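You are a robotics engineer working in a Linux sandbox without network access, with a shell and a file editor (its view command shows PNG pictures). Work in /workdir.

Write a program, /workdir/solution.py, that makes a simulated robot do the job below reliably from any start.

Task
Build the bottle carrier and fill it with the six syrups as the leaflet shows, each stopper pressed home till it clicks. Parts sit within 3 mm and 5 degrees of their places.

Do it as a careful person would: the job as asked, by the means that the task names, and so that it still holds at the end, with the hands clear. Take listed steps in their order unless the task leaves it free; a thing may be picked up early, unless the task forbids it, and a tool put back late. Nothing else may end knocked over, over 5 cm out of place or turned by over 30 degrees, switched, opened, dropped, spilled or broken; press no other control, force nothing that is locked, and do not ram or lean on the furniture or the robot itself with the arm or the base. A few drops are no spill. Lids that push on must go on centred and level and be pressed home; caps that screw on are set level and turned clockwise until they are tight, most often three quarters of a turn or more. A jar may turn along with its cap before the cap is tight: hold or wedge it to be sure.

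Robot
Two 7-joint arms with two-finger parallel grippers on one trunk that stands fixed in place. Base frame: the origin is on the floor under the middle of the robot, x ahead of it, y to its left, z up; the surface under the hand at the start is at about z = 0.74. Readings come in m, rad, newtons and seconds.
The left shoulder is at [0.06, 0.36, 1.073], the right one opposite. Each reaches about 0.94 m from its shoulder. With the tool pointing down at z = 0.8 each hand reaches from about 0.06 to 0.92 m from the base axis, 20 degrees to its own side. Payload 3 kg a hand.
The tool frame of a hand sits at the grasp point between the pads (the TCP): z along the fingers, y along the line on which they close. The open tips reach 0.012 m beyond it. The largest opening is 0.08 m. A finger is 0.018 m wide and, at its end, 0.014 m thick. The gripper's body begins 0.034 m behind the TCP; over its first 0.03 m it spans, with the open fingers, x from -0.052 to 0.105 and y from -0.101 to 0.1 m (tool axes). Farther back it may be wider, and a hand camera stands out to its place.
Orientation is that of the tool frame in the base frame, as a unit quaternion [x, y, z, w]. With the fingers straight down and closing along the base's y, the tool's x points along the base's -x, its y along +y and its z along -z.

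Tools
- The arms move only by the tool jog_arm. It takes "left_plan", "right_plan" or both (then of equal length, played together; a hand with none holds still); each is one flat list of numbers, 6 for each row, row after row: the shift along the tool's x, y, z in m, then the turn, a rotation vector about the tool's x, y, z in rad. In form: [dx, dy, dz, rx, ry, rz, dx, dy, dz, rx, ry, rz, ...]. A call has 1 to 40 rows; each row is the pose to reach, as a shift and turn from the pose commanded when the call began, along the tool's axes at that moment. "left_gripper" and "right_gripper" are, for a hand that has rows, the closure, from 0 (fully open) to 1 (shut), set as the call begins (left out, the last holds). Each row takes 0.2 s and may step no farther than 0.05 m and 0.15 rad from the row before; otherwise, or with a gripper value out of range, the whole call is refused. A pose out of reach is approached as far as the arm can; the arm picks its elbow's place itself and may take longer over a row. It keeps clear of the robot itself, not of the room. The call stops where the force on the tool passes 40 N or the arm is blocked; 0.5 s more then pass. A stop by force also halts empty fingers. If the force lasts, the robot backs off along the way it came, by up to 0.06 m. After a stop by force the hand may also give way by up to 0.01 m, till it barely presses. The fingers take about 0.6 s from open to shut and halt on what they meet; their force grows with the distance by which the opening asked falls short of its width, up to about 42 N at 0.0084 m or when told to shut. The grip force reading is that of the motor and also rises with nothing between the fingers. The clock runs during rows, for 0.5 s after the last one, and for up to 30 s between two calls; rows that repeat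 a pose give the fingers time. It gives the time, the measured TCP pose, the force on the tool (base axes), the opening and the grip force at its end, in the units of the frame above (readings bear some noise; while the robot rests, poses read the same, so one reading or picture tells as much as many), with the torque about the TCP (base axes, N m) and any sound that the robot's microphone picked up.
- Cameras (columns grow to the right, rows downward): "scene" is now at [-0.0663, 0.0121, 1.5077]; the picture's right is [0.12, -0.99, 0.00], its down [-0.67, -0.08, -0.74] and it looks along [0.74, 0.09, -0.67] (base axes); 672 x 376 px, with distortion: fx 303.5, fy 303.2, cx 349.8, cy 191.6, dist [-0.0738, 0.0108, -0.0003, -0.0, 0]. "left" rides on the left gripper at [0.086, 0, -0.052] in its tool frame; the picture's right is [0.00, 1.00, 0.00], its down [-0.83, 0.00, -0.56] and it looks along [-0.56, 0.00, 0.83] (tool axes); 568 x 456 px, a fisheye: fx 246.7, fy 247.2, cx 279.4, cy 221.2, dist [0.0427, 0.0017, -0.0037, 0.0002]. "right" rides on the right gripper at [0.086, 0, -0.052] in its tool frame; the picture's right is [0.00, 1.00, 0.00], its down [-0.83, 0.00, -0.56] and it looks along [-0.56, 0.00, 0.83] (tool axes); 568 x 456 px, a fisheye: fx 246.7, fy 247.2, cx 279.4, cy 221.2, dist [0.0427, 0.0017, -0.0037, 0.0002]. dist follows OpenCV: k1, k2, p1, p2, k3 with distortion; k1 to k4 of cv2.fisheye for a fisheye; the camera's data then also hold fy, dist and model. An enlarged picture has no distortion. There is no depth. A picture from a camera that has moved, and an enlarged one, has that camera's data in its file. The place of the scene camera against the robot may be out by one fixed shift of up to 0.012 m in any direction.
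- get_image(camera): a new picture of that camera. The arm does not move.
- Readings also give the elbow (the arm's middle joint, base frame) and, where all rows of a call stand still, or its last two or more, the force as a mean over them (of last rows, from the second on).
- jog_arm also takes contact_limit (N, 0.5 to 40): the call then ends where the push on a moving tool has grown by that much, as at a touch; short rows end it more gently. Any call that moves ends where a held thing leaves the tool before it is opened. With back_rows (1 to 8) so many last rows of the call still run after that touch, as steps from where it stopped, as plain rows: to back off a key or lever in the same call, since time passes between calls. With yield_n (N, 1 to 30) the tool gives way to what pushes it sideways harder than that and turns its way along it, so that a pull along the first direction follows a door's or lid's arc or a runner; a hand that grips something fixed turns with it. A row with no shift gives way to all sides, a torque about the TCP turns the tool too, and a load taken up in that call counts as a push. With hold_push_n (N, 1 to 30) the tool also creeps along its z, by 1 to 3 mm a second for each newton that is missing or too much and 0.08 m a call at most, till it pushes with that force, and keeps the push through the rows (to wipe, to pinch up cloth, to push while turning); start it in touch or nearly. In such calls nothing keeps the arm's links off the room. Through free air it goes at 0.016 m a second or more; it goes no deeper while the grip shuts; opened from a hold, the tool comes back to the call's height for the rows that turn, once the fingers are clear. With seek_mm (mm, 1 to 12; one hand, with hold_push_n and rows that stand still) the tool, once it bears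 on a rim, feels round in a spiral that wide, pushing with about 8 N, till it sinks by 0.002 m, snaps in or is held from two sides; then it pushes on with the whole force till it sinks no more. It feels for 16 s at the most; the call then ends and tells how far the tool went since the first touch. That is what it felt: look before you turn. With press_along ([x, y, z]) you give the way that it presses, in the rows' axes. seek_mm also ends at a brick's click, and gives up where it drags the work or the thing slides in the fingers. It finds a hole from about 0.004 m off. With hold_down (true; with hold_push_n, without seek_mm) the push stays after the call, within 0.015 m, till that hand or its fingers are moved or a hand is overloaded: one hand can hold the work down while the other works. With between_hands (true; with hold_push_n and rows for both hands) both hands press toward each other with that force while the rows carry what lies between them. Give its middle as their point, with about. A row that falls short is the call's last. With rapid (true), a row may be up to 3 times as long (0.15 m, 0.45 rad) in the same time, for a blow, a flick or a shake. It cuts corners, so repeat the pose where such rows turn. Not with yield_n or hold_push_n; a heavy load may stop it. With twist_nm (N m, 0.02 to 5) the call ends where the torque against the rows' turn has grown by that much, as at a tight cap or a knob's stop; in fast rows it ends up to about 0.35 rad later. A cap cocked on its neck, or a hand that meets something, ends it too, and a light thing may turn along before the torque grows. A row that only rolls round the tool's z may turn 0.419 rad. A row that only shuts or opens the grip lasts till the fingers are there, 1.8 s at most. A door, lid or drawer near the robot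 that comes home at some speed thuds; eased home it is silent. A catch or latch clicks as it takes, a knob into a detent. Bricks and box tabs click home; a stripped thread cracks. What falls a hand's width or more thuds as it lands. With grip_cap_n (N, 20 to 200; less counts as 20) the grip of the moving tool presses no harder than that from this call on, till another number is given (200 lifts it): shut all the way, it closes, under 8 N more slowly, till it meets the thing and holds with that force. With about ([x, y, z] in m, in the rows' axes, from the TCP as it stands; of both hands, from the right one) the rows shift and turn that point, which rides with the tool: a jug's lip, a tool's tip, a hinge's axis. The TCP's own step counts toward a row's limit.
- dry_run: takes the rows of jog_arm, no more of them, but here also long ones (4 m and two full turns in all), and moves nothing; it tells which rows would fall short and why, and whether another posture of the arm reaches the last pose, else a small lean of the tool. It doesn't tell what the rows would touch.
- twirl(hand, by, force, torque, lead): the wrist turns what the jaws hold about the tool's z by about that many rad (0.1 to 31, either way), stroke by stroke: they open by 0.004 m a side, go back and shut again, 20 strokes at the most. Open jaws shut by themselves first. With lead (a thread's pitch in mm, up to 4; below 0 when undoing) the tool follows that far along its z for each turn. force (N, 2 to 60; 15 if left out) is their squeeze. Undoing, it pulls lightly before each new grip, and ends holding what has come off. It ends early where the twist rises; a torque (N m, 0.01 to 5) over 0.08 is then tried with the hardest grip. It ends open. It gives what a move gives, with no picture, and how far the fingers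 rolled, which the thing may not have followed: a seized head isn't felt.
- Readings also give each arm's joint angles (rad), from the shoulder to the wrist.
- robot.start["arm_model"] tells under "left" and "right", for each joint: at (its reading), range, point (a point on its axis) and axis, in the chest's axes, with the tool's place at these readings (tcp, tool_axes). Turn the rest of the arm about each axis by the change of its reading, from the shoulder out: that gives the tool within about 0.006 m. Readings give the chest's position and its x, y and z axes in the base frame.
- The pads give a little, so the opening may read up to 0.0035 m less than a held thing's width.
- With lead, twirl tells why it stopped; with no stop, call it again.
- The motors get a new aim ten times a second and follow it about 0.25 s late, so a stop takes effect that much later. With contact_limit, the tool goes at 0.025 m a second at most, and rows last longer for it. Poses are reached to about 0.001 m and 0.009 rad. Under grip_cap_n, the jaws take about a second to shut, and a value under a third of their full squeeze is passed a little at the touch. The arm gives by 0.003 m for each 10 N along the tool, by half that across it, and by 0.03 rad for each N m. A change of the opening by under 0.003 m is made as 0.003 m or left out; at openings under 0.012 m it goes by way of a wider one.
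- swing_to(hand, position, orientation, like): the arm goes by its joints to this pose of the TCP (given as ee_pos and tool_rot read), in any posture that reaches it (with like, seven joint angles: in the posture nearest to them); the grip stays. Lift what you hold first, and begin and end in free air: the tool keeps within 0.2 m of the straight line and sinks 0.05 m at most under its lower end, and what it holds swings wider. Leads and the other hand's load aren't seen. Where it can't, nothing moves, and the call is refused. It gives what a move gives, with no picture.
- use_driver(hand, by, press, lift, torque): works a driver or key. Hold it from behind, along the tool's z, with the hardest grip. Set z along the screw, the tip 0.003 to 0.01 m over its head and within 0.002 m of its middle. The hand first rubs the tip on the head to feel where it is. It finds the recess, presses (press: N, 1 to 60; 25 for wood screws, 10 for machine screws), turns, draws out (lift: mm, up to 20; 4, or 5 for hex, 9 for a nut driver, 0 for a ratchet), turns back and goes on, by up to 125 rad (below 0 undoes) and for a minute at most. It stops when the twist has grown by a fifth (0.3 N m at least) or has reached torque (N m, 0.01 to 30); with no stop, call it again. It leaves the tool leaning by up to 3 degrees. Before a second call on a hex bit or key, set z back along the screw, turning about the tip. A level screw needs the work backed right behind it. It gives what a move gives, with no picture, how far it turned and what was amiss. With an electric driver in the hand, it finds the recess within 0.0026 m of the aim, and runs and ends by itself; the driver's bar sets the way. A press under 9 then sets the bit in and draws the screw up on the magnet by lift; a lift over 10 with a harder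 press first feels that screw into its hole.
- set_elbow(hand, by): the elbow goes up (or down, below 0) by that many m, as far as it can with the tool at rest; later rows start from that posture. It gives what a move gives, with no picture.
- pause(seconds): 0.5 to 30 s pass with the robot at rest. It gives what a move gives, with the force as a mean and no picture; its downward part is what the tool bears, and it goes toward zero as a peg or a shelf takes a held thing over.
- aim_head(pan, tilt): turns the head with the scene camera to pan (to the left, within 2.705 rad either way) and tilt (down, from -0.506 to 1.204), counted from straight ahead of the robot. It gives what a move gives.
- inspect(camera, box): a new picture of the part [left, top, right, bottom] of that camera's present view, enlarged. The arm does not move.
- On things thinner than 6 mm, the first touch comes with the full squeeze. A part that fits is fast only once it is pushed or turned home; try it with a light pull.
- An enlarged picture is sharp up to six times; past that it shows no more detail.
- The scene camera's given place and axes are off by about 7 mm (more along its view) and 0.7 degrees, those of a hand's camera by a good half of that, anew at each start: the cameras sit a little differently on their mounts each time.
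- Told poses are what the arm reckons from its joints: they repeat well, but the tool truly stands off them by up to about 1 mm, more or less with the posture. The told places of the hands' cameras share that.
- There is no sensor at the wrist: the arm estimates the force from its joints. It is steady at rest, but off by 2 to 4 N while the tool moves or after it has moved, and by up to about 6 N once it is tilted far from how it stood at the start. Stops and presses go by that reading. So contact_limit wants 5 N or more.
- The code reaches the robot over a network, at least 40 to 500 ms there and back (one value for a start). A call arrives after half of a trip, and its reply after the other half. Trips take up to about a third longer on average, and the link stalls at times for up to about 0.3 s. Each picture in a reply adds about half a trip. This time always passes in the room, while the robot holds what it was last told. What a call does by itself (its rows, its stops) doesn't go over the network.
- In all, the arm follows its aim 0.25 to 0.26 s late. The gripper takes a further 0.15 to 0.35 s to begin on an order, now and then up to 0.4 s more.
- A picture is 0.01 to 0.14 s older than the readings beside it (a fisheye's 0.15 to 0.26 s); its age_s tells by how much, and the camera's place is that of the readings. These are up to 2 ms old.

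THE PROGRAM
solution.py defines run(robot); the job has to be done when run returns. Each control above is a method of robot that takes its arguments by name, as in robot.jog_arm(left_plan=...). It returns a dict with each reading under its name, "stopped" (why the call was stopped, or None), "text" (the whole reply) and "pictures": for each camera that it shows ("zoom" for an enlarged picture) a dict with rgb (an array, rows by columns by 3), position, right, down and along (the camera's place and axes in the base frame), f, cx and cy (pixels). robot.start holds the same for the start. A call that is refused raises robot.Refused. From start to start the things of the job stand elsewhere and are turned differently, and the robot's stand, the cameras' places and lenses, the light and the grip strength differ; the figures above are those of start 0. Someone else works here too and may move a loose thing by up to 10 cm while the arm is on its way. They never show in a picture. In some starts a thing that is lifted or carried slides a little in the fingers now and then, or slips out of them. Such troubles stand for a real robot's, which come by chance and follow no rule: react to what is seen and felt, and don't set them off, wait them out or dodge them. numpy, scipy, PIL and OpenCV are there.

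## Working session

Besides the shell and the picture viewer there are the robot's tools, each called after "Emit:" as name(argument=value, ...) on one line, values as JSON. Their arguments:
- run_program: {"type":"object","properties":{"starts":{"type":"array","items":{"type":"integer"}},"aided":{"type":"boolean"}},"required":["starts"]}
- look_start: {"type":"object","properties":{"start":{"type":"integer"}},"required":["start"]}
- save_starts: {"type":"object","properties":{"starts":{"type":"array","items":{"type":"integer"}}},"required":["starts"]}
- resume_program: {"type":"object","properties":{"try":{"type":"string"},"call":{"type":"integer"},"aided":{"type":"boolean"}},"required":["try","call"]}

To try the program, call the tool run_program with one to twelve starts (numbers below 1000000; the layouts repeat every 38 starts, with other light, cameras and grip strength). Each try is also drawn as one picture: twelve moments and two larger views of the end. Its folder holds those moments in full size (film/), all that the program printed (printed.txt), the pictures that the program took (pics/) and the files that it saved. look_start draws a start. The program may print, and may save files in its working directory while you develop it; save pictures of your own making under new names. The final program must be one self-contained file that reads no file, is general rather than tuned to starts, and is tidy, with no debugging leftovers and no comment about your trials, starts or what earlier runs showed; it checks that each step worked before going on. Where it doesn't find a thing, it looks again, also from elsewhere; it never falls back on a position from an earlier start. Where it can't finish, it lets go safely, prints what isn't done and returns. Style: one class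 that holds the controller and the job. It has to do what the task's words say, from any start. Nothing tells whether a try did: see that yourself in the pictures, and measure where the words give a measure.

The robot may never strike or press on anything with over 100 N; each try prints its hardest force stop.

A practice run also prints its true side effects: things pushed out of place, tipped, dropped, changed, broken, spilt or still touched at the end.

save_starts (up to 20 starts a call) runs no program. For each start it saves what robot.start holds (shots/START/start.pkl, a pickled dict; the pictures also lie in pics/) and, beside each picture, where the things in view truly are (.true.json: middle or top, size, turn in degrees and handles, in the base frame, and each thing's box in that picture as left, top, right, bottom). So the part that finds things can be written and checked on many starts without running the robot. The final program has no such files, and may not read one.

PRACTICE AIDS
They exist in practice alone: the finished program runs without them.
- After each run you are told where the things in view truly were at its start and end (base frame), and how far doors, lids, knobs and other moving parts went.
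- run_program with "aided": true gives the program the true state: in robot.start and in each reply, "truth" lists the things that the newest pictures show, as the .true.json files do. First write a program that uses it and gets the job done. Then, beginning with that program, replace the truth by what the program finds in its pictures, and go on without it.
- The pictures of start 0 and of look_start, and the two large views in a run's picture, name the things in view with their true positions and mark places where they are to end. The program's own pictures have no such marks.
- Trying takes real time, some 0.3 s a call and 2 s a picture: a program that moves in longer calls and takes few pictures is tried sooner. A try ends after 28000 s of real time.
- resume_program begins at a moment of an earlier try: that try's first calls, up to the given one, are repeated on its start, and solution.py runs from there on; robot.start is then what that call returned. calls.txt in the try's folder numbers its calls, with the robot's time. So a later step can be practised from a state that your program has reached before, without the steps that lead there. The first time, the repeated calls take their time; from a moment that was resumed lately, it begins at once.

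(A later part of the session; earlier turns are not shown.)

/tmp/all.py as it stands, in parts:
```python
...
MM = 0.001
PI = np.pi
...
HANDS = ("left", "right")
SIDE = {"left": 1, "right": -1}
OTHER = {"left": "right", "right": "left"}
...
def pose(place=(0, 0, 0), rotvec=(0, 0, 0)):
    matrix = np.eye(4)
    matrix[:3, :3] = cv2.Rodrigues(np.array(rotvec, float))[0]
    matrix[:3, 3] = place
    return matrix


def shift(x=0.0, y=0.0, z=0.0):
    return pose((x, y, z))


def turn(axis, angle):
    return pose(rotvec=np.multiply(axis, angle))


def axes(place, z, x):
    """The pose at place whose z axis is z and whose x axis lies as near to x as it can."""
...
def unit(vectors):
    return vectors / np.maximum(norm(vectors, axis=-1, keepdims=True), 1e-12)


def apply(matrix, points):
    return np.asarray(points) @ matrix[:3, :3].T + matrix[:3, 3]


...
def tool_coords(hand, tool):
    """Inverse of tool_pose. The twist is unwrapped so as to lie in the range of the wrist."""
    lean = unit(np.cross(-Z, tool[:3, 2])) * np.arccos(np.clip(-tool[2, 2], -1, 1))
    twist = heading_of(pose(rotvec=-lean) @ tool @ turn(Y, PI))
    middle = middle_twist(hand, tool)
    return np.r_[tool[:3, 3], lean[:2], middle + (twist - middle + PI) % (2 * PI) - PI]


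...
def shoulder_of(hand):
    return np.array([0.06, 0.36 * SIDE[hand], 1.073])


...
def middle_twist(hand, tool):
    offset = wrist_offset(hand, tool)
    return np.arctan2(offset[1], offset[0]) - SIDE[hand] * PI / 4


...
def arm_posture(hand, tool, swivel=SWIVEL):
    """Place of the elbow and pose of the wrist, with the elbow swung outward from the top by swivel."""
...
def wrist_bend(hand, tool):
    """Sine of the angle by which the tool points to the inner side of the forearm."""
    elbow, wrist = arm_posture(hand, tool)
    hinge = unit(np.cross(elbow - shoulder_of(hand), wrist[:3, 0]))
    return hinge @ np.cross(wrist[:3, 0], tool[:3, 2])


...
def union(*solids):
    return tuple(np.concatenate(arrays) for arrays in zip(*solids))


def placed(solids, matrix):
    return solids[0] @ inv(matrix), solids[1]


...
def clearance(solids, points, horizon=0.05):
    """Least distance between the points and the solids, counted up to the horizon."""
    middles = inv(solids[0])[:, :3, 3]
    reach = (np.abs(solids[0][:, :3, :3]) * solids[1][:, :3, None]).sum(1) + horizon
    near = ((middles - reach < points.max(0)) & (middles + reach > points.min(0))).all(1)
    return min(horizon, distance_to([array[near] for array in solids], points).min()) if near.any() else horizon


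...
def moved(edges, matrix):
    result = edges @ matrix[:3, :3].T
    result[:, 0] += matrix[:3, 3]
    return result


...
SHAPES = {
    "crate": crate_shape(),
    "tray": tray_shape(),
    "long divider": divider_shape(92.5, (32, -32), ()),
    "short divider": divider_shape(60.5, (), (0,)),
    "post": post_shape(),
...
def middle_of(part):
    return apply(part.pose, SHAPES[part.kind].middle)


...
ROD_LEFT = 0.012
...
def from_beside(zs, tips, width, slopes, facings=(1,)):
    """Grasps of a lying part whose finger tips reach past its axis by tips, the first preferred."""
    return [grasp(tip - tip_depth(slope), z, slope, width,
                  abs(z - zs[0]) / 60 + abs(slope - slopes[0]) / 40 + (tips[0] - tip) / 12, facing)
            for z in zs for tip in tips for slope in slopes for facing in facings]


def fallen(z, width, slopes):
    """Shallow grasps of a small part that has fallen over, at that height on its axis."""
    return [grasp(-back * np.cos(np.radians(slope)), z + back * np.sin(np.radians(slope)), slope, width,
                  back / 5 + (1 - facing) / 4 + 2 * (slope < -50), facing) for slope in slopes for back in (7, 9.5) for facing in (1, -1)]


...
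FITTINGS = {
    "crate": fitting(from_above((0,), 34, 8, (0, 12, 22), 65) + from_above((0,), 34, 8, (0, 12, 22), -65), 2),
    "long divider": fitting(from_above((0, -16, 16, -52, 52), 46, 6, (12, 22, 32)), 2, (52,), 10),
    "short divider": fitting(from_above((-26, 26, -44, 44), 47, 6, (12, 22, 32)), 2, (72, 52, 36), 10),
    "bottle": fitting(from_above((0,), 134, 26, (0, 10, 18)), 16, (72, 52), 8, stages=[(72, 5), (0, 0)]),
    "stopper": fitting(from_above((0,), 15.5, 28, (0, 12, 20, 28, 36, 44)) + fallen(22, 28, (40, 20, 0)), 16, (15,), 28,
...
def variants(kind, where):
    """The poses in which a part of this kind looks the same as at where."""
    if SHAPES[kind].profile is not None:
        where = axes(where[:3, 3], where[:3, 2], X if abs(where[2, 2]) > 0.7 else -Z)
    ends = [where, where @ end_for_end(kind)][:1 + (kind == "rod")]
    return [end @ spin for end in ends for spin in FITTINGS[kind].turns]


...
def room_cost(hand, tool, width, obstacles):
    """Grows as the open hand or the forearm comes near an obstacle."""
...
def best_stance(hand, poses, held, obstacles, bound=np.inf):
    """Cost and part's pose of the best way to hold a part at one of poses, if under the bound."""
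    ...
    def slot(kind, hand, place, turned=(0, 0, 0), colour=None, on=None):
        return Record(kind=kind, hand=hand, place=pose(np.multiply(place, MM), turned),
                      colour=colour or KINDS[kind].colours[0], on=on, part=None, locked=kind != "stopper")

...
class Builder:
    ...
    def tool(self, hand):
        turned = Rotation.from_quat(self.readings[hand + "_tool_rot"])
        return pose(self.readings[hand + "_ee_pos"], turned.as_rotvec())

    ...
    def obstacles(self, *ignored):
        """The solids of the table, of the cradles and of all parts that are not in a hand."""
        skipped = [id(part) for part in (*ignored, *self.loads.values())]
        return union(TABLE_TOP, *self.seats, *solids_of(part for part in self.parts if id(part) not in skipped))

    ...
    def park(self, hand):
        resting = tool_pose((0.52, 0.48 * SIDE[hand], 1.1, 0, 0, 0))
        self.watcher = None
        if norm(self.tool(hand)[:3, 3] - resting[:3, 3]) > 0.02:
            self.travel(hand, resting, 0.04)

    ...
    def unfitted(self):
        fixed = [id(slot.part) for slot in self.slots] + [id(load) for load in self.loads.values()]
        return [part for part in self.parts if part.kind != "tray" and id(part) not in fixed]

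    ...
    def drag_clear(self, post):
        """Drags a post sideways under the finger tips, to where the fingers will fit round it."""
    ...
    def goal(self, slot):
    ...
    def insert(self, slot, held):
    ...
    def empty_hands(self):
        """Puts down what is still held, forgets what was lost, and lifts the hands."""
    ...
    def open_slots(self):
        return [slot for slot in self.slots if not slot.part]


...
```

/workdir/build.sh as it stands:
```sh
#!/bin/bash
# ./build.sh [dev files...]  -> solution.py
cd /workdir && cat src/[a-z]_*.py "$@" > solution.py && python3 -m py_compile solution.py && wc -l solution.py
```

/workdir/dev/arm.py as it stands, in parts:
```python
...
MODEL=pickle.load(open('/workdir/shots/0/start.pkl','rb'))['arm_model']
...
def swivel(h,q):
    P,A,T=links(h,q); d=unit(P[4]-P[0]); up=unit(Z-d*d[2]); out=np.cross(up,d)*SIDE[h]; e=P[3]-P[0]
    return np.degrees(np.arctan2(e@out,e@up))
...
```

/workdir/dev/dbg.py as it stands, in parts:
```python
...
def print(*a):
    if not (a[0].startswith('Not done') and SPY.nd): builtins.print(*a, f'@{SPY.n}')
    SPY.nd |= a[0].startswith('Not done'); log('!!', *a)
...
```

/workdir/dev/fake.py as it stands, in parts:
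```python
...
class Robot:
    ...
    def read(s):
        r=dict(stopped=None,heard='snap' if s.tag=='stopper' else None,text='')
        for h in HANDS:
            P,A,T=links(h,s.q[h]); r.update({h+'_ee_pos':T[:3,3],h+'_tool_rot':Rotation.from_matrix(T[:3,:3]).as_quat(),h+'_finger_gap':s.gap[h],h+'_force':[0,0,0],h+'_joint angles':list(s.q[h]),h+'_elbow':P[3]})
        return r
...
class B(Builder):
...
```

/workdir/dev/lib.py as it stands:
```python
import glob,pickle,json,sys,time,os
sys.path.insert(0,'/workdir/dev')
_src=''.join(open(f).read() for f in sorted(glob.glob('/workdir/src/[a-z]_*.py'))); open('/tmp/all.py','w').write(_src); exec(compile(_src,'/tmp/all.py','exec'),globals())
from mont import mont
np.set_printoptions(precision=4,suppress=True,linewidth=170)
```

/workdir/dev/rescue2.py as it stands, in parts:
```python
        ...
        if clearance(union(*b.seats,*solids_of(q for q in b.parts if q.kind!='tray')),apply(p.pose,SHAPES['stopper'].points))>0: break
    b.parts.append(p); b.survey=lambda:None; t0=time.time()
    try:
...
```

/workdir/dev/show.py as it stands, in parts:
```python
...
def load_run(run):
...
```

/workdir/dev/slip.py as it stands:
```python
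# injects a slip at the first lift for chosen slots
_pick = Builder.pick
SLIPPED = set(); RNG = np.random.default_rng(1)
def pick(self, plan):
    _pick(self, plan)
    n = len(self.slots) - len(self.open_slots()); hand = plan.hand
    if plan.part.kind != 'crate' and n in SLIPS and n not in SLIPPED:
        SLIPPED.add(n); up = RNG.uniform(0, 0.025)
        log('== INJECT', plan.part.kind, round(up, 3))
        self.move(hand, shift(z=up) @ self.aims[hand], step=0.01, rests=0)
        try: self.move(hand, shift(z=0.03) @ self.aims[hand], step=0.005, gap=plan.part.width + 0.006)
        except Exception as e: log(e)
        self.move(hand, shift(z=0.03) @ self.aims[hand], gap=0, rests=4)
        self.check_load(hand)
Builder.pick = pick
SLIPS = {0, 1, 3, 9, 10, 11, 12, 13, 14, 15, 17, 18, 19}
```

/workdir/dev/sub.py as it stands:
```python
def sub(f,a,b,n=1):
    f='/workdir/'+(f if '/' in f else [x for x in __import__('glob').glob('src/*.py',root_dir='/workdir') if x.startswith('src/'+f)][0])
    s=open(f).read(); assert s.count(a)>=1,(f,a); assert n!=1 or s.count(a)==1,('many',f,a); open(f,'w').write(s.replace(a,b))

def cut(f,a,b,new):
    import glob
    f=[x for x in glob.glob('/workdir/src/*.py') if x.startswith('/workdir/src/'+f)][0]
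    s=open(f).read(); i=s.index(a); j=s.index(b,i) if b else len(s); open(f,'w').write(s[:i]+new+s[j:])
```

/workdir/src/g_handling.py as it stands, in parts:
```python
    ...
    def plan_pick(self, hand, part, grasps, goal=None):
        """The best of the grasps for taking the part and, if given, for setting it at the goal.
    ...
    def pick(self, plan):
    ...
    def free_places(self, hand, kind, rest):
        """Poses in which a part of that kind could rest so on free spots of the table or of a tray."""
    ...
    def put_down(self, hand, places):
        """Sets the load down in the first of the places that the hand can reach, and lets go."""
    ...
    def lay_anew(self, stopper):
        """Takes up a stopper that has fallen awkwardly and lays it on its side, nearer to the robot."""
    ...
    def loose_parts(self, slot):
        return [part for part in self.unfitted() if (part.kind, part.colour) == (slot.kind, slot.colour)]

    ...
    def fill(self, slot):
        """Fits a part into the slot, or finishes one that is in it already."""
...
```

```bash
cd /workdir && python3 - <<'E'
import sys; sys.path.insert(0,'/workdir/dev')
from sub import sub,cut
sub('g', '''        around = union(self.obstacles(part), placed(SHAPES[part.kind].solids, goal))
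        ends = [end for end in variants(part.kind, goal) if end[:3, 2] @ goal[:3, 2] > 0]
        if part.kind == "rod":
            around, ends = self.obstacles(part), [end @ shift(z=ROD_LEFT) for end in ends]
        return best_stance(hand, ends, held, around)
''', '''        """The best stance at the goal in that grasp, with room for the hand also on its way in."""
        around = self.obstacles(part)
        ends = [end for end in variants(part.kind, goal) if end[:3, 2] @ goal[:3, 2] > 0]
        if part.kind == "rod":
            return best_stance(hand, [end @ shift(z=ROD_LEFT) for end in ends], held, around)
        on_the_way = placed(around, pose(-0.04 * goal[:3, 2]))
        return best_stance(hand, ends, held, union(around, on_the_way, placed(SHAPES[part.kind].solids, goal)))
''')
E
cd dev; (timeout 550 python3 fake.py 0 1 2 3 4 5 6 7 > /tmp/r3.txt 2>&1 &  timeout 550 python3 fake.py 8 9 10 11 12 13 14 15 19 > /tmp/r4.txt 2>&1; wait); cat /tmp/r3.txt /tmp/r4.txt | sed 's/^\([0-9]*\) .* po\(.*\) po/\1 po\2 po/' | paste - - | cut -c1-170
```

```text
0 po1.1/14 po3.1/0 pe3.2/0 pe1.3/27 ro0.5/16 870s/396/e40/20s	     q2:19@post16 fore:47@stopper14 hand:8@peg17 sw-:-5@post16 sw+:-85@post16
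1 po6.0/0 po3.3/-12 pe3.1/0 pe1.1/27 ro0.0/16 898s/419/e39/19s	     q2:23@post16 fore:47@stopper11 hand:4@peg18 sw-:-4@post15 sw+:-83@post16
2 po6.0/0 po3.3/0 pe3.2/0 pe1.3/27 ro0.3/16 903s/420/e40/20s	     q2:23@post16 fore:44@stopper14 hand:8@peg17 sw-:-5@post15 sw+:-83@post16
3 po1.5/20 po3.0/0 pe3.2/0 pe1.7/27 ro0.0/16 858s/395/e41/19s	     q2:21@post16 fore:51@stopper14 hand:8@peg17 sw-:-5@post16 sw+:-84@post16
4 po6.0/0 po3.9/-12 pe3.1/0 pe1.0/27 ro0.0/16 913s/426/e45/20s	     fore:48@stopper14 hand:6@peg18 sw-:-5@post15 sw+:-74@post16
5 po6.0/0 po3.3/0 pe3.1/0 pe1.5/27 ro0.3/16 905s/422/e42/19s	     fore:59@stopper14 hand:7@peg18 sw-:-5@post16 sw+:-80@post16
6 po6.3/-12 po5.3/-12k-0.1 pe3.1/0 pe1.2/27 ro0.0/16 924s/427/e42/20s	     fore:25@stopper14 hand:8@peg17 sw-:-22@long divider0 sw+:-79@post16
7 po6.3/0 po3.3/-12 pe3.2/0 pe1.1/27 ro0.0/16 925s/427/e43/21s	     q2:18@post16 fore:23@stopper12 hand:5@peg18 sw-:-2@post15 sw+:-86@post16
8 po1.3/14 po3.0/0 pe3.2/0 pe1.5/27 ro0.0/16 855s/394/e39/19s	     q2:21@post16 fore:50@stopper14 hand:6@peg18 sw-:-5@post16 sw+:-84@post16
9 po1.1/20 po3.5/-12 pe3.1/0 pe1.2/27 ro0.4/16 862s/392/e36/19s	     q2:15@post16 fore:52@stopper12 hand:8@peg17 sw-:2@post16 sw+:-88@post16
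10 po6.3/-12 po3.3/0 pe3.2/0 pe1.2/27 ro0.0/16 926s/428/e40/20s	     q2:24@stopper14 fore:36@stopper12 hand:8@peg17 sw-:-2@post15 sw+:-74@post15
11 po1.1/20 po3.1/0 pe3.1/0 pe1.5/27 ro0.5/16 865s/395/e39/20s	     q2:21@post16 fore:49@stopper14 hand:8@peg17 sw-:-5@post16 sw+:-84@post16
12 po6.4/-12 po3.9/-12 pe3.2/0 pe1.8/27 ro0.4/16 931s/425/e41/20s	     q2:20@post16 fore:59@stopper14 hand:7@peg18 sw-:-2@post15 sw+:-84@post16
13 po1.1/14 po3.4/-12 pe3.1/0 pe1.5/27 ro0.6/16 886s/399/e41/20s	     q2:10@post16 fore:50@peg17 hand:7@rod19 sw-:-0@post16 sw+:-90@post16
14 po6.4/-12 po3.6/-12 pe3.1/0 pe1.2/27 ro0.4/16 933s/425/e42/20s	     q2:16@post16 fore:56@peg17 hand:8@peg17 sw-:-1@post15 sw+:-87@post16
15 po6.0/0 po3.6/0 pe3.1/0 pe1.2/27 ro0.0/16 909s/425/e42/20s	     q2:20@post16 fore:38@stopper14 hand:8@peg17 sw-:-18@post15 sw+:-84@post16
19 po6.0/0 po3.2/0 pe3.3/0 pe1.6/27 ro0.0/16 917s/426/e46/20s	     fore:59@peg17 hand:4@peg18 sw-:-5@post16 sw+:-77@post16
```

```bash
cd /workdir && sed -i 's/^SLIPS = .*/SLIPS = {15, 16, 17, 18, 19}/' dev/slip.py && EXTRA=dev/slip.py python3 dev/res.py 022_start49 440 "b.build()"
```

```text
1722 solution.py
022_start49 440
```

Emit:
resume_program(try="022_start49", call=440, aided=true)

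```text
start 49: the program ran to its end; ended at 1778 s after 503 calls; force stops 0; side effects: none; picture: runs/026_start49/film.png
truly, at the start (base frame, m): carrier crate middle [0.769, 0.086, 0.77], turned -19.0 degrees; handle post middle [0.778, -0.219, 0.762], turned -1.0 degrees; locking peg middle [0.613, -0.191, 0.761], turned -91.0 degrees; short divider middle [0.668, -0.064, 0.78], turned -1.0 degrees; handle post middle [0.749, -0.403, 0.746], turned 172.0 degrees; locking peg middle [0.612, -0.276, 0.761], turned -91.0 degrees; short divider middle [0.824, -0.067, 0.78], turned -1.0 degrees; long divider middle [0.775, -0.106, 0.78], turned -1.0 degrees; handle rod middle [0.774, -0.147, 0.764], turned -1.0 degrees; raspberry syrup bottle middle [0.611, 0.519, 0.826], turned -88.0 degrees; raspberry syrup bottle middle [0.791, 0.526, 0.826], turned -88.0 degrees; quince syrup bottle middle [0.701, 0.523, 0.826], turned -88.0 degrees; quince syrup bottle middle [0.704, 0.428, 0.826], turned -88.0 degrees; mint syrup bottle middle [0.794, 0.431, 0.826], turned -88.0 degrees; mint syrup bottle middle [0.615, 0.424, 0.826], turned -88.0 degrees; cork stopper middle [0.612, 0.349, 0.758], turned -88.0 degrees
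truly, at the end (base frame, m): carrier crate middle [0.645, 0.122, 0.77], turned -90.0 degrees; handle post middle [0.644, 0.225, 0.868], turned 50.0 degrees; locking peg middle [0.587, -0.196, 0.753], turned -95.0 degrees; short divider middle [0.644, 0.154, 0.784], turned 0.0 degrees; handle post middle [0.646, 0.018, 0.868], turned 3.0 degrees; locking peg middle [0.645, 0.244, 0.778], turned 90.0 degrees; short divider middle [0.645, 0.09, 0.784], turned 0.0 degrees; long divider middle [0.645, 0.122, 0.784], turned 90.0 degrees; handle rod middle [0.774, -0.147, 0.764], turned -1.0 degrees; raspberry syrup bottle middle [0.678, 0.186, 0.83], turned -156.0 degrees; raspberry syrup bottle middle [0.613, 0.185, 0.83], turned -155.0 degrees; quince syrup bottle middle [0.677, 0.122, 0.83], turned -110.0 degrees; quince syrup bottle middle [0.614, 0.121, 0.83], turned -132.0 degrees; mint syrup bottle middle [0.614, 0.057, 0.83], turned -134.0 degrees; mint syrup bottle middle [0.677, 0.058, 0.83], turned -111.0 degrees; cork stopper middle [0.677, 0.122, 0.913], turned -111.0 degrees
Trouble: the post slipped out of the fingers. @480
Trouble: the post slipped out of the fingers. @551
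Trouble: the peg slipped out of the fingers. @643
Trouble: no peg can be reached. @716
Trouble: no peg can be reached. @742
Trouble: no peg can be reached. @807
Trouble: no peg can be reached. @872
Trouble: no peg can be reached. @938
Not done: a peg is not fitted. @942
```

```bash
cd /workdir; grep -n "==\|!!\|^   crate" runs/026_start49/log.txt | sed 's/crate.*stopp\[[^]]*\][0-9.]* //' | cut -c1-200 | sed -n 1,80p
```

```text
2:== survey @441
24:   post[ 777 -218  762]0.84 post[ 749 -402  746]0.74 rod[ 774 -146  765]0.70 peg[ 611 -275  761]0.66 peg[ 613 -190  762]0.64
25:== place_crate @468
26:== fill @468 post
27:== pick @468 right post cost 1.30 slope 20 [ -9.2   0.  205. ] [ 0.66 -0.39  0.76 -0.04 -0.35 -0.14] stretch 0.477
37:== INJECT post 0.013
41:!! Trouble: the post slipped out of the fingers.
43:== survey @481
70:   post[ 778 -218  762]0.84 post[ 749 -401  747]0.74 rod[ 774 -146  764]0.70 peg[ 613 -190  761]0.66 peg[ 611 -275  761]0.66
71:== place_crate @513
72:== fill @513 post
73:== pick @513 right post cost 1.29 slope 20 [ -9.2   0.  205. ] [ 0.67 -0.39  0.76 -0.04 -0.35 -0.15] stretch 0.478
83:== insert @522 post 
101:== fill @538 post
102:== pick @538 right post cost 3.07 slope 0 [ -6.8   0.  120. ] [ 0.78 -0.22  0.77 -0.01  0.   -0.01] stretch 0.652
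113:== INJECT post 0.024
117:!! Trouble: the post slipped out of the fingers.
119:== survey @552
145:   post[646  19 868]0.74 post[ 777 -218  762]0.84 rod[ 774 -146  764]0.69 peg[ 611 -275  761]0.66 peg[ 612 -190  761]0.65
146:== place_crate @583
147:== fill @583 post
148:== pick @583 right post cost 3.05 slope 0 [ -6.8   0.  120. ] [ 0.78 -0.22  0.77 -0.   -0.   -0.01] stretch 0.650
158:== hand_over @592 right  
181:== insert @614 post 
197:== fill @628 peg
198:== pick @628 right peg cost 3.10 slope 0 [2. 0. 8.] [ 0.61 -0.17  0.76  0.05 -0.    1.53] stretch 0.504
211:== INJECT peg 0.004
215:!! Trouble: the peg slipped out of the fingers.
217:== survey @644
241:   post[645  19 868]0.74 post[644 226 868]0.84 rod[ 774 -146  764]0.71 peg[ 611 -275  761]0.66 peg[ 586 -195  754]0.62
242:== place_crate @673
243:== fill @673 peg
244:== pick @673 right peg cost 3.08 slope 0 [2. 0. 8.] [ 0.61 -0.26  0.76  0.02 -0.    1.55] stretch 0.484
253:== hand_over @681 right  
274:== insert @701 peg 
291:== fill @716 peg
292:!! Trouble: no peg can be reached.
294:== survey @717
314:   post[646  19 869]0.74 post[645 226 869]0.84 peg[645 244 780]0.66 rod[ 774 -146  764]0.70 peg[ 586 -195  754]0.65
315:== place_crate @742
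316:== fill @742 peg
317:!! Trouble: no peg can be reached.
318:== survey @742
372:   post[645  19 868]0.74 post[643 225 868]0.84 peg[644 244 779]0.66 rod[ 774 -146  764]0.75 peg[ 586 -195  754]0.67
373:== place_crate @807
374:== fill @807 peg
375:!! Trouble: no peg can be reached.
376:== survey @807
430:   post[646  19 868]0.74 post[644 226 868]0.84 peg[644 244 779]0.66 rod[ 774 -146  765]0.75 peg[670 271 751]0.44
431:== place_crate @872
432:== fill @872 peg
433:!! Trouble: no peg can be reached.
434:== survey @872
489:   post[645  19 868]0.74 post[644 226 868]0.84 peg[644 244 779]0.66 rod[ 774 -146  765]0.76 peg[ 586 -195  754]0.65
490:== place_crate @938
491:== fill @938 peg
492:!! Trouble: no peg can be reached.
497:!! Not done: a peg is not fitted.
498:!! Not done: a rod is not fitted.
```

View /workdir/runs/026_start49/film.png

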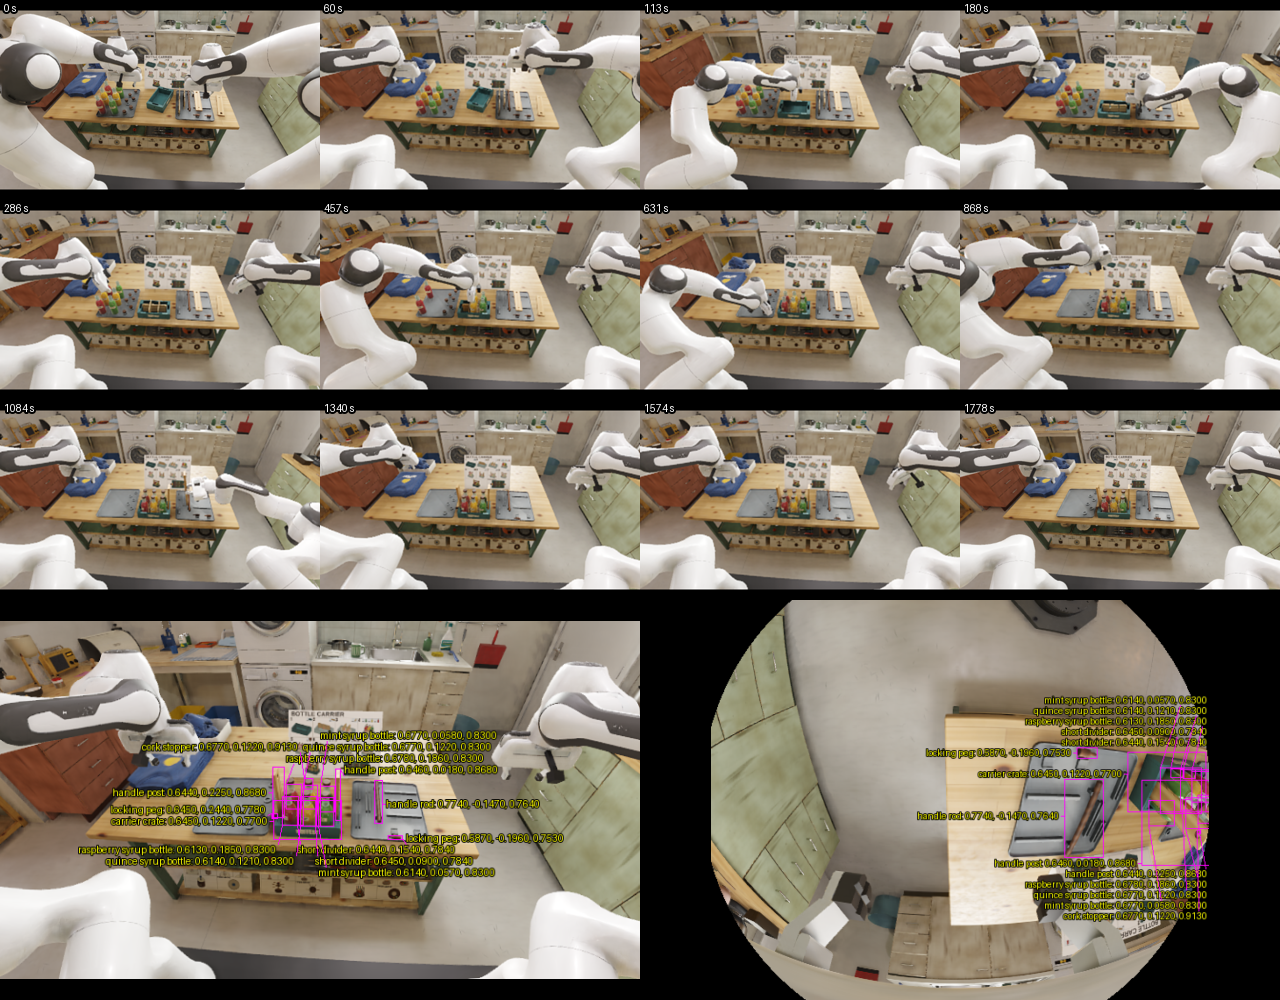

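```bash
cd /workdir && python3 - <<'E'
import sys; sys.path.insert(0,'/workdir/dev')
from sub import sub,cut
sub('e', '''def fitting(grasps''', '''def by_its_ends(length, tips):
    """Grasps of a short lying part with the fingers on its two ends."""
    return [Record(pose=axes(((tip - 12) * MM, 0, length / 2 * MM), X, facing * Y), width=length * MM, cost=1.0, slope=0)
            for tip in tips for facing in (1, -1)]


def fitting(grasps''')
sub('e', '''RESCUES = fallen(22, 28, (20, 0, -20)) + fallen(5, 18, (-25, -45, -70, -90))
''', '''# The grasps with which a part that has fallen awkwardly can at least be moved.
RESCUES = {"stopper": fallen(22, 28, (20, 0, -20)) + fallen(5, 18, (-25, -45, -70, -90)) + by_its_ends(29, (7, 4)),
           "peg": by_its_ends(48, (7, 4))}
''')
cut('g', '    def lay_anew(', '    def loose_parts(', '''    def lay_anew(self, part):
        """Takes up a part that has fallen awkwardly and lays it on its side, in the open near the robot."""
        plan = min((self.plan_pick(hand, part, RESCUES[part.kind]) for hand in HANDS), key=lambda plan: plan.cost)
        if plan.cost < np.inf:
            self.pick(plan)
            places = (self.free_places(plan.hand, part.kind, turn(Y, angle)) for angle in (PI / 2, 2.0, PI))
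            self.put_down(plan.hand, [where for where in chain(*places) if where[0, 3] < 0.72])
            self.survey()

''')
sub('g', '''{"post": self.drag_clear, "stopper": self.lay_anew}''', '''{"post": self.drag_clear, "stopper": self.lay_anew, "peg": self.lay_anew}''')
sub('a', 'from itertools import product', 'from itertools import chain, product')
E
sed -n '/def free_places/,/def hand_over/p' src/g_handling.py | head -5; cat > dev/rescue3.py <<'E'
from fake import *
import copy
d,view=load_run('026_start49'); st=d['states'][716]; first=pickle.load(open('/workdir/runs/022_start49/views.pkl','rb'))['states'][55]['parts']
rng=np.random.default_rng(int(sys.argv[1]))
for trial in range(int(sys.argv[2])):
    r=Robot(); b=B(r); r.b=b; r.out=[]; r.idx=0; s=copy.deepcopy(st)
    b.parts,b.slots,b.crate,b.seats=s['parts'],s['slots'],s['crate'],s['seats']
    sl=b.open_slots()[0]; p=b.loose_parts(sl)[0]; a=0; c=middle_of(p)
    if trial and rng.random()<.5: sl=b.slots[17]; b.parts=[q for q in b.parts if q is not sl.part]; sl.part=None
    while trial:
        a=PI/2+rng.normal()*.6; z=(np.cos(a),np.sin(a),0); c=np.array((.612,-.23,.753))+(*rng.uniform(-.06,.06,2),0)
        p.pose=axes(c,z,Z)@pose(-SHAPES['peg'].middle)
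        if clearance(b.obstacles(p),apply(p.pose,SHAPES['peg'].points))>-.0001: break
    def survey():
        p.pose=shift(z=.001)@p.pose; r.out.append('laid'+str((middle_of(p)*1000).round())+str(p.pose[:3,2].round(1)))
    b.survey=survey; t0=time.time()
    try:
        b.empty_hands(); b.park('left'); b.park('right'); r.worst={}; r.tag='peg'; b.fill(sl)
    except Mishap as m: r.out.append(f'XXX {m}')
    print(sl.hand,(c*1000).round(),round(np.degrees(a)),*r.out,f'{time.time()-t0:.0f}s',*[f'{k}:{v*(1000 if k in("fore","hand") else 100):.0f}' for k,(v,t) in r.worst.items() if k[0]!='q' and k[0]!='s' or k[0]=='q' and v<.25],flush=True)
E
./build.sh; cd dev; for i in 1 2; do timeout 500 python3 rescue3.py $i 10 > /tmp/r$i.txt 2>&1 & done; wait; cat /tmp/r[12].txt
```

```text
    def free_places(self, hand, kind, rest):
        """Poses in which a part of that kind could rest so on free spots of the table or of a tray."""
        obstacles, points = self.obstacles(), SHAPES[kind].points
        rest = shift(z=TABLE - apply(rest, points)[:, 2].min()) @ rest
        for y, x, angle in product(np.arange(0, 0.5, 0.04), (0.17, 0.11, 0.04, -0.02), np.arange(8) * PI / 4):
1612 solution.py
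right [ 586. -195.  754.] 0 pe1.3/0 laid[709. -79. 752.][ 1.  0. -0.] XXX no peg can be reached 1s fore:74 hand:20
right [ 588. -236.  753.] 84 XXX no peg can be reached 0s
left [ 586. -232.  753.] 90 pe1.4/0 laid[709. -79. 752.][ 1. -0.  0.] XXX no peg can be reached 1s q7:-22 fore:77 hand:21
right [ 639. -225.  753.] -3 pe2.2/27 1s fore:94 hand:6
left [ 668. -228.  753.] 97 pe3.9/0 2s fore:53 hand:7
left [ 645. -216.  753.] 52 pe1.0/0 laid[709. -79. 752.][ 1. -0. -0.] XXX no peg can be reached 1s fore:77 hand:24
right [ 650. -208.  753.] 73 pe1.0/0 laid[709. -79. 752.][ 1. -0. -0.] XXX no peg can be reached 1s q7:-17 fore:71 hand:22
right [ 648. -267.  753.] 62 XXX no peg can be reached 0s
left [ 655. -185.  753.] 53 XXX no peg can be reached 0s
left [ 553. -213.  753.] 79 pe3.2/27 1s fore:43 hand:3
right [ 586. -195.  754.] 0 pe1.3/0 laid[709. -79. 752.][ 1.  0. -0.] XXX no peg can be reached 1s fore:74 hand:20
left [ 650. -279.  753.] 72 XXX no peg can be reached 0s
right [ 628. -174.  753.] 106 pe1.4/0 laid[709. -79. 752.][ 1. -0.  0.] XXX no peg can be reached 1s q7:-20 fore:74 hand:22
Traceback (most recent call last):
  File "/workdir/dev/rescue3.py", line 18, in <module>
    b.empty_hands(); b.park('left'); b.park('right'); r.worst={}; r.tag='peg'; b.fill(sl)
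                                                                               ~~~~~~^^^^
  File "/tmp/all.py", line 1534, in fill
    self.insert(slot, self.fetch(slot))
                      ~~~~~~~~~~^^^^^^
  File "/tmp/all.py", line 1322, in fetch
    between = next(other for other in fitting.passes if abs(other.pose[2, 3] - held.pose[2, 3]) > 0.03)
StopIteration
```

```bash
cd /workdir && python3 - <<'E'
import sys; sys.path.insert(0,'/workdir/dev')
from sub import sub,cut
sub('e', '''"peg": by_its_ends(48, (7, 4))}''', '''"peg": by_its_ends(48, (7, 4, 2)) + from_beside((34, 41, 27), (7, 4, 2), 18, (0,)) + from_beside((8, 2), (7, 3), 8, (0,))}''')
sub('e', '''    return (np.inf if twist > 2.85 else (twist / 2.7) ** 4 / 2 + 1.5 * abs(tool[2, 1])
''', '''    return (np.inf if twist > 2.85 else (twist / 2.7) ** 4 / 2 + 10 * max(0.0, twist - 2.55) + 1.5 * abs(tool[2, 1])
''')
cut('g', '    def lay_anew(', '        if plan.cost == np.inf:\n            self.doubts +=', '''    def lay_anew(self, slot, part):
        """Takes up a part that has fallen awkwardly and lays it on its side where it can be fetched."""
        plan = min((self.plan_pick(hand, part, RESCUES[part.kind]) for hand in HANDS), key=lambda plan: plan.cost)
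        if plan.cost < np.inf:
            self.pick(plan)
            places = chain(*(self.free_places(plan.hand, part.kind, turn(Y, angle)) for angle in (PI / 2, 2.0, PI)))
            self.put_down(plan.hand, (where for where in places if where[2, 2] < -0.3 and where[0, 3] < 0.72
                                      or self.plan_fetch(slot, [Record(kind=part.kind, pose=where)]).cost < 4))
            self.survey()

    def loose_parts(self, slot):
        return [part for part in self.unfitted() if (part.kind, part.colour) == (slot.kind, slot.colour)]

    def plan_fetch(self, slot, parts):
        """The best way to pick up one of the parts for the slot, with the number of times it has to change hands."""
        fitting, plans = FITTINGS[slot.kind], [Record(cost=np.inf)]
        for part in parts:
            plans.append(self.plan_pick(slot.hand, part, fitting.grasps, self.goal(slot)))
            for passes, first in ((1, OTHER[slot.hand]), (2, slot.hand))[:1 + (slot.kind == "post")]:
                plans.append(self.plan_pick(first, part, fitting.passes))
                plans[-1].cost, plans[-1].passes = plans[-1].cost + 3 * passes, passes
        return min(plans, key=lambda plan: plan.cost)

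    def fetch(self, slot):
        """Brings a part for the slot into the slot's hand, held so that it can be fitted."""
        fitting, hand, goal = FITTINGS[slot.kind], slot.hand, self.goal(slot)
        plan = self.plan_fetch(slot, self.loose_parts(slot))
        for part in self.loose_parts(slot):
            if plan.cost == np.inf and part.kind == "post":
                self.drag_clear(part)
            elif plan.cost == np.inf and part.kind in RESCUES:
                self.lay_anew(slot, part)
            else:
                break
            plan = self.plan_fetch(slot, self.loose_parts(slot))
''')
sub('g', '''        for where, lift in product(places, (0.006, 0.018)):
''', '''        for where, lift in ((where, lift) for where in places for lift in (0.006, 0.018)):
''')
E
./build.sh; cd dev; for i in 1 2; do timeout 500 python3 rescue3.py $i 10 > /tmp/r$i.txt 2>&1 & done; wait; cat /tmp/r[12].txt; sed -i 's/b.survey=lambda:None;/b.survey=lambda:(setattr(p,"pose",shift(z=.001)@p.pose),r.out.append("laid"+str((middle_of(p)*1000).round())+str(p.pose[:3,2].round(1))));/' rescue2.py;  for i in 1 2; do timeout 250 python3 rescue2.py $i 10 > /tmp/r$i.txt 2>&1 & done; wait; cat /tmp/r[12].txt
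```

```text
1617 solution.py
right [ 586. -195.  754.] 0 pe1.1/0 laid[791. -79. 752.][-1. -0.  0.] pe2.1/27 3s q7:23 fore:67 hand:6
right [ 588. -236.  753.] 84 XXX no peg can be reached 0s
left [ 586. -232.  753.] 90 pe1.3/0 laid[ 661. -199.  752.][-1.  0.  0.] pe2.3/27 5s fore:56 hand:7
right [ 639. -225.  753.] -3 pe2.2/27 1s fore:94 hand:6
left [ 668. -228.  753.] 97 pe3.9/0 2s fore:53 hand:7
left [ 645. -216.  753.] 52 pe1.0/0 laid[ 661. -199.  752.][-1.  0. -0.] pe2.3/27 5s fore:56 hand:7
right [ 650. -208.  753.] 73 pe1.0/0 laid[791. -79. 752.][-1. -0.  0.] pe2.1/27 3s fore:49 hand:6
right [ 648. -267.  753.] 62 pe2.4/0 laid[791. -79. 752.][-1. -0.  0.] pe2.1/27 3s fore:49 hand:3
left [ 655. -185.  753.] 53 XXX no peg can be reached 0s
left [ 553. -213.  753.] 79 pe3.2/27 1s fore:43 hand:3
right [ 586. -195.  754.] 0 pe1.1/0 laid[791. -79. 752.][-1. -0.  0.] pe2.1/27 2s q7:23 fore:67 hand:6
left [ 650. -279.  753.] 72 pe3.6/0 laid[ 661. -199.  752.][-1. -0.  0.] pe2.3/27 5s q7:-62 fore:56 hand:7
right [ 628. -174.  753.] 106 pe1.4/0 laid[791. -79. 752.][-1. -0.  0.] pe2.1/27 3s fore:48 hand:6
right [ 659. -197.  753.] 96 pe0.6/0 laid[791. -79. 752.][-1. -0.  0.] pe2.1/27 3s q7:-25 fore:55 hand:6
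left [ 655. -237.  753.] 120 pe3.0/27 1s fore:35 hand:6
right [ 652. -230.  753.] 152 pe1.8/27 1s q7:11 fore:95 hand:6
right [ 660. -190.  753.] 41 pe3.4/0 laid[791. -79. 752.][-1. -0.  0.] pe2.1/27 3s fore:51 hand:6
left [ 652. -278.  753.] 86 pe3.9/0 2s fore:53 hand:7
left [ 626. -230.  753.] 6 pe0.6/0 laid[ 661. -199.  752.][-1.  0.  0.] pe2.3/27 5s fore:56 hand:7
right [ 668. -263.  753.] 87 pe0.6/0 laid[791. -79. 752.][-1. -0.  0.] pe2.1/27 2s q7:-31 fore:56 hand:6
2 [894. 305. 758.] 112 0.3 XXX no stopper can be reached 0s
2 [802. 325. 758.] 163 0.3 st3.5/40 1s fore:110 hand:11
0 [714. 316. 758.] 58 -0.3 st1.8/-25 laid[750. 381. 757.][-0.  1.  0.] st2.9/40 11s fore:50 hand:19
5 [624. 396. 758.] 280 0.0 st1.9/20 1s fore:133 hand:28
2 [794. 333. 758.] 271 -0.3 st2.2/-25 laid[750. 381. 757.][0. 1. 0.] st2.9/40 11s fore:51 hand:5
0 [699. 311. 758.] 310 0.3 st4.3/40 1s q7:-13 fore:22 hand:5
3 [640. 286. 758.] 259 0.0 st2.3/0 laid[750. 221. 753.][0. 1. 0.] st2.8/40 6s q6:3 q7:-15 fore:16 hand:6
5 [729. 397. 758.] 9 0.3 st1.9/20 1s fore:138 hand:28
5 [686. 382. 758.] 319 -0.3 st1.9/0 1s fore:95 hand:15
3 [628. 302. 758.] 297 -0.3 st2.3/-25 laid[750. 381. 757.][-0.  1.  0.] st2.2/40 11s q6:5 q7:-24 fore:53 hand:19
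5 [621. 324. 758.] 107 0.0 st1.7/0 1s fore:149 hand:28
4 [825. 401. 758.] 152 -0.3 st2.0/0 1s fore:161 hand:25
5 [739. 337. 758.] 321 -0.3 st2.0/0 1s fore:48 hand:15
5 [850. 372. 758.] 73 0.3 st3.0/0 1s fore:88 hand:28
2 [805. 394. 758.] 214 0.0 st1.0/0 laid[750. 221. 753.][0. 1. 0.] st3.4/40 6s fore:16 hand:5
5 [584. 315. 758.] 122 0.3 st1.9/20 1s fore:161 hand:28
3 [895. 303. 758.] 323 0.0 st4.8/-20 laid[750. 381. 757.][-0.  1.  0.] st2.2/40 11s q2:19 q6:5 q7:-18 fore:79 hand:15
4 [822. 316. 758.] 65 0.0 st3.1/0 1s fore:78 hand:31
0 [762. 361. 758.] 222 0.3 st2.1/40 1s fore:99 hand:10
3 [641. 265. 758.] 5 -0.3 st1.9/0 laid[810. 221. 753.][0. 1. 0.] st3.0/40 5s q6:5 fore:11 hand:11
```

```bash
cd /workdir/dev; cat > /tmp/q7.py <<'E'
import sys; sys.path.insert(0,'/workdir/dev')
from fake import *
import traceback
n0=Robot.note; seen=set()
def note(s,k,v):
    if k=='q7' and v<-0.0:
        for h in HANDS:
            q=s.q[h]
            if not -3.648<q[6]<2.077:
                key=tuple(f.name for f in traceback.extract_stack()[3:-3])
                if key not in seen: print('   ',h,key,tool_coords(h,s.cmd[h]).round(2),round(tool_coords(h,s.cmd[h])[5]-middle_twist(h,s.cmd[h]),2),q.round(2),round(swivel(h,q)))
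                seen.add(key)
    n0(s,k,v)
Robot.note=note
sys.argv=['',2,10]; exec(open('/workdir/dev/rescue3.py').read())
E
python3 /tmp/q7.py | cut -c1-220
```

```text
right [ 586. -195.  754.] 0 pe1.1/0 laid[791. -79. 752.][-1. -0.  0.] pe2.1/27 2s q7:23 fore:67 hand:6
    right ('fetch', 'lay_anew', 'pick', 'pick', 'travel', 'go', 'move') [ 0.64 -0.29  0.84  0.    0.   -1.68] -2.58 [-0.61  0.61  0.73  2.07 -0.63  0.7   2.21] 22
    right ('fetch', 'lay_anew', 'pick', 'pick', 'move') [ 0.65 -0.27  0.79 -0.    0.   -1.88] -2.82 [-0.75  0.97  0.95  1.93 -1.07  0.87  2.68] 43
    right ('fetch', 'lay_anew', 'pick', 'pick', 'close_on', 'close_on', 'move') [ 0.65 -0.27  0.78 -0.    0.   -1.88] -2.82 [-0.75  0.97  0.94  1.93 -1.08  0.86  2.68] 43
    right ('fetch', 'lay_anew', 'put_down', 'travel', 'go', 'move') [ 0.65 -0.27  0.81 -0.    0.   -1.88] -2.82 [-0.78  0.93  0.99  1.94 -1.04  0.89  2.66] 42
left [ 650. -279.  753.] 72 pe3.6/0 laid[ 661. -199.  752.][-1. -0.  0.] pe2.3/27 5s q7:-62 fore:56 hand:7
right [ 628. -174.  753.] 106 pe1.4/0 laid[791. -79. 752.][-1. -0.  0.] pe2.1/27 3s fore:48 hand:6
right [ 659. -197.  753.] 96 pe0.6/0 laid[791. -79. 752.][-1. -0.  0.] pe2.1/27 3s q7:-25 fore:55 hand:6
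left [ 655. -237.  753.] 120 pe3.0/27 1s fore:35 hand:6
right [ 652. -230.  753.] 152 pe1.8/27 1s q7:11 fore:95 hand:6
right [ 660. -190.  753.] 41 pe3.4/0 laid[791. -79. 752.][-1. -0.  0.] pe2.1/27 3s fore:51 hand:6
left [ 652. -278.  753.] 86 pe3.9/0 2s fore:53 hand:7
left [ 626. -230.  753.] 6 pe0.6/0 laid[ 661. -199.  752.][-1.  0.  0.] pe2.3/27 5s fore:56 hand:7
right [ 668. -263.  753.] 87 pe0.6/0 laid[791. -79. 752.][-1. -0.  0.] pe2.1/27 2s q7:-31 fore:56 hand:6
```

```bash
cd /workdir/dev; cat > wr.py <<'E'
from arm import *
import glob
rows=[]
print([np.round(MODEL[h]['range'][6],2) for h in HANDS])
for r in sorted(glob.glob('/workdir/runs/02[1246]_*')):
    try: d=pickle.load(open(r+'/views.pkl','rb'))
    except Exception: continue
    for x in d['reads']:
        for h in x['moved']:
            q=x[h+'_joint angles']; T=pose(x[h+'_ee_pos'],Rotation.from_quat(x[h+'_tool_rot']).as_rotvec())
            tw=tool_coords(h,T)[5]-middle_twist(h,T); mid=np.mean(MODEL[h]['range'][6]); W=arm_posture(h,T)[1]
            ax=W[:3,2]@T[:3,:3]; ex=np.arctan2(ax[0],ax[1])
            rows.append((SIDE[h],tw,q[6]-mid,q[6]-mid+tw,T[2,2],swivel(h,q),q[5],(q[6]-ex+PI)%(2*PI)-PI))
R=np.array(rows)
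for s in (1,-1):
    S=R[R[:,0]==s]; print(s,'tw',np.percentile(S[:,1],[0,1,50,99,100]).round(2),'q7',np.percentile(S[:,2],[0,1,50,99,100]).round(2))
    for n,sel in (('down',S[:,4]<-.95),('lean',(S[:,4]>-.95)&(S[:,4]<-.6)),('level',S[:,4]>-.6)):
        print('  ',n,'offset',np.percentile(S[sel,3],[0,1,10,50,90,99,100]).round(2),'exact',np.percentile(S[sel,7]%(2*PI) if s<0 else S[sel,7],[0,1,10,50,90,99,100]).round(2))
    print(S[np.argsort(-np.abs(S[:,2]))[:60:12]].round(2))
E
python3 wr.py
```

```text
[array([-3.65,  2.08]), array([-3.65,  2.08])]
1 tw [-2.86 -2.69 -0.07  2.82  2.94] q7 [-2.37 -2.2   0.4   2.05  2.34]
   down offset [-5.23 -5.11 -4.09  0.34  1.57  2.39  3.37] exact [-3.14 -3.07 -2.82  1.54  2.7   3.09  3.14]
   lean offset [-4.31 -4.16 -3.79 -0.46  2.89  3.53  3.7 ] exact [-2.94 -2.82 -1.75  0.59  2.14  2.69  3.13]
   level offset [3.56 3.67 4.21 4.44 4.75 4.96 5.19] exact [-1.56 -1.55 -1.4  -0.93 -0.63 -0.12 -0.09]
[[ 1.   -2.85 -2.37 -5.23 -0.96 40.53  0.98  3.1 ]
 [ 1.   -2.86 -2.35 -5.2  -0.96 44.    1.02  3.13]
 [ 1.   -2.85 -2.34 -5.18 -0.96 43.81  1.01 -3.14]
 [ 1.   -2.86 -2.28 -5.14 -0.96 50.49  1.08 -3.09]
 [ 1.    2.29  2.27  4.57 -0.34 41.64  1.1  -0.14]]
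-1 tw [-2.67 -2.62  0.13  2.58  2.59] q7 [-2.04 -1.91  0.22  2.12  2.47]
   down offset [-0.02  0.05  0.33  0.5   0.65  0.89  0.97] exact [0.   0.   0.01 0.04 6.27 6.28 6.28]
   lean offset [-0.34 -0.32 -0.05  0.29  0.8   1.07  1.08] exact [0.   0.   0.01 0.04 6.22 6.28 6.28]
   level offset [-0.91 -0.87 -0.77 -0.57 -0.3   0.17  0.19] exact [0.   0.   0.06 6.24 6.27 6.28 6.28]
[[-1.   -2.63  2.47 -0.16 -0.34 62.35  0.48  0.32]
 [-1.   -1.43  2.13  0.7  -0.98 42.56  0.87  0.02]
 [-1.   -2.6   2.12 -0.48 -0.34 39.98  0.71 -0.05]
 [-1.   -1.43  2.11  0.68 -0.98 42.91  0.9   0.02]
 [-1.   -1.57  2.1   0.53 -0.98 46.87  1.05  0.02]]
```

```bash
cd /workdir && python3 - <<'E'
import sys; sys.path.insert(0,'/workdir/dev')
from sub import sub,cut
cut('a', 'def wrist_bend(', '# ------------------------------------------------------------------------------------ solids', '''def wrist_angles(hand, tool):
    """How far the wrist is bent to the inner side of the forearm (a sine), and rolled from its middle."""
    elbow, wrist = arm_posture(hand, tool)
    hinge = unit(np.cross(elbow - shoulder_of(hand), wrist[:3, 0]))
    x, y, _ = wrist[:3, 2] @ tool[:3, :3]
    twist = SIDE[hand] * (tool_coords(hand, tool)[5] - middle_twist(hand, tool))
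    roll = np.arctan2(x, -SIDE[hand] * y) + PI / 4
    return hinge @ np.cross(wrist[:3, 0], tool[:3, 2]), twist + (roll - twist + PI) % (2 * PI) - PI


''')
sub('e', ''' or tool[2, 2] > -0.7 and wrist_bend(hand, tool) < -0.1:''', ':')
sub('e', ''' + 10 * max(0.0, twist - 2.55)''', '')
sub('e', '''        cost += room_cost(hand, poses[i] @ held.pose, held.width, obstacles)
        best = (cost, poses[i]) if cost < best[0] else best
''', '''        tool = poses[i] @ held.pose
        bend, roll = wrist_angles(hand, tool)
        if bend > -0.1 and abs(roll) < 2.72:
            cost += room_cost(hand, tool, held.width, obstacles)
            best = (cost, poses[i]) if cost < best[0] else best
''')
E
./build.sh; cd dev; cat > wr.py <<'E'
from arm import *
import glob
rows=[]
for r in sorted(glob.glob('/workdir/runs/02[1246]_*')):
    try: d=pickle.load(open(r+'/views.pkl','rb'))
    except Exception: continue
    for x in d['reads']:
        for h in x['moved']:
            q=x[h+'_joint angles']; T=pose(x[h+'_ee_pos'],Rotation.from_quat(x[h+'_tool_rot']).as_rotvec())
            b,ro=wrist_angles(h,T); rows.append((SIDE[h],ro-q[6]-.785,b,T[2,2],*T[:3,3]))
R=np.array(rows)
for s in (1,-1):
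    S=R[R[:,0]==s]; print(s,np.percentile(S[:,1],[0,1,10,50,90,99,100]).round(2),np.percentile(S[:,2],[0,.1,1,10]).round(2))
print(R[R[:,2]<-.05].round(2))
E
python3 wr.py
```

```text
1623 solution.py
1 [-0.43 -0.24 -0.07 -0.02  0.04  0.47  0.77] [-0.28 -0.23  0.08  0.35]
-1 [-0.68 -0.36 -0.07 -0.02  0.11  0.45  0.57] [-0.09 -0.07  0.04  0.3 ]
[[ 1.   -0.14 -0.18 -0.72  0.66  0.17  0.97]
 [ 1.   -0.08 -0.18 -0.72  0.66  0.17  0.97]
 [ 1.   -0.08 -0.2  -0.72  0.66  0.17  0.96]
 [ 1.   -0.07 -0.23 -0.72  0.66  0.17  0.95]
 [ 1.   -0.07 -0.23 -0.72  0.66  0.17  0.95]
 [ 1.   -0.07 -0.26 -0.71  0.66  0.17  0.93]
 [ 1.   -0.06 -0.28 -0.71  0.66  0.17  0.93]
 [ 1.   -0.06 -0.27 -0.71  0.66  0.17  0.93]
 [ 1.   -0.06 -0.27 -0.71  0.66  0.17  0.93]
 [ 1.   -0.09 -0.24 -0.72  0.64  0.17  0.95]
 [-1.   -0.02 -0.07 -0.84  0.64  0.1   0.83]
 [-1.   -0.02 -0.09 -0.84  0.64  0.1   0.81]
 [-1.   -0.02 -0.09 -0.84  0.64  0.1   0.81]
 [-1.   -0.02 -0.09 -0.84  0.64  0.1   0.81]
 [-1.   -0.03 -0.07 -0.84  0.62  0.1   0.84]]
```

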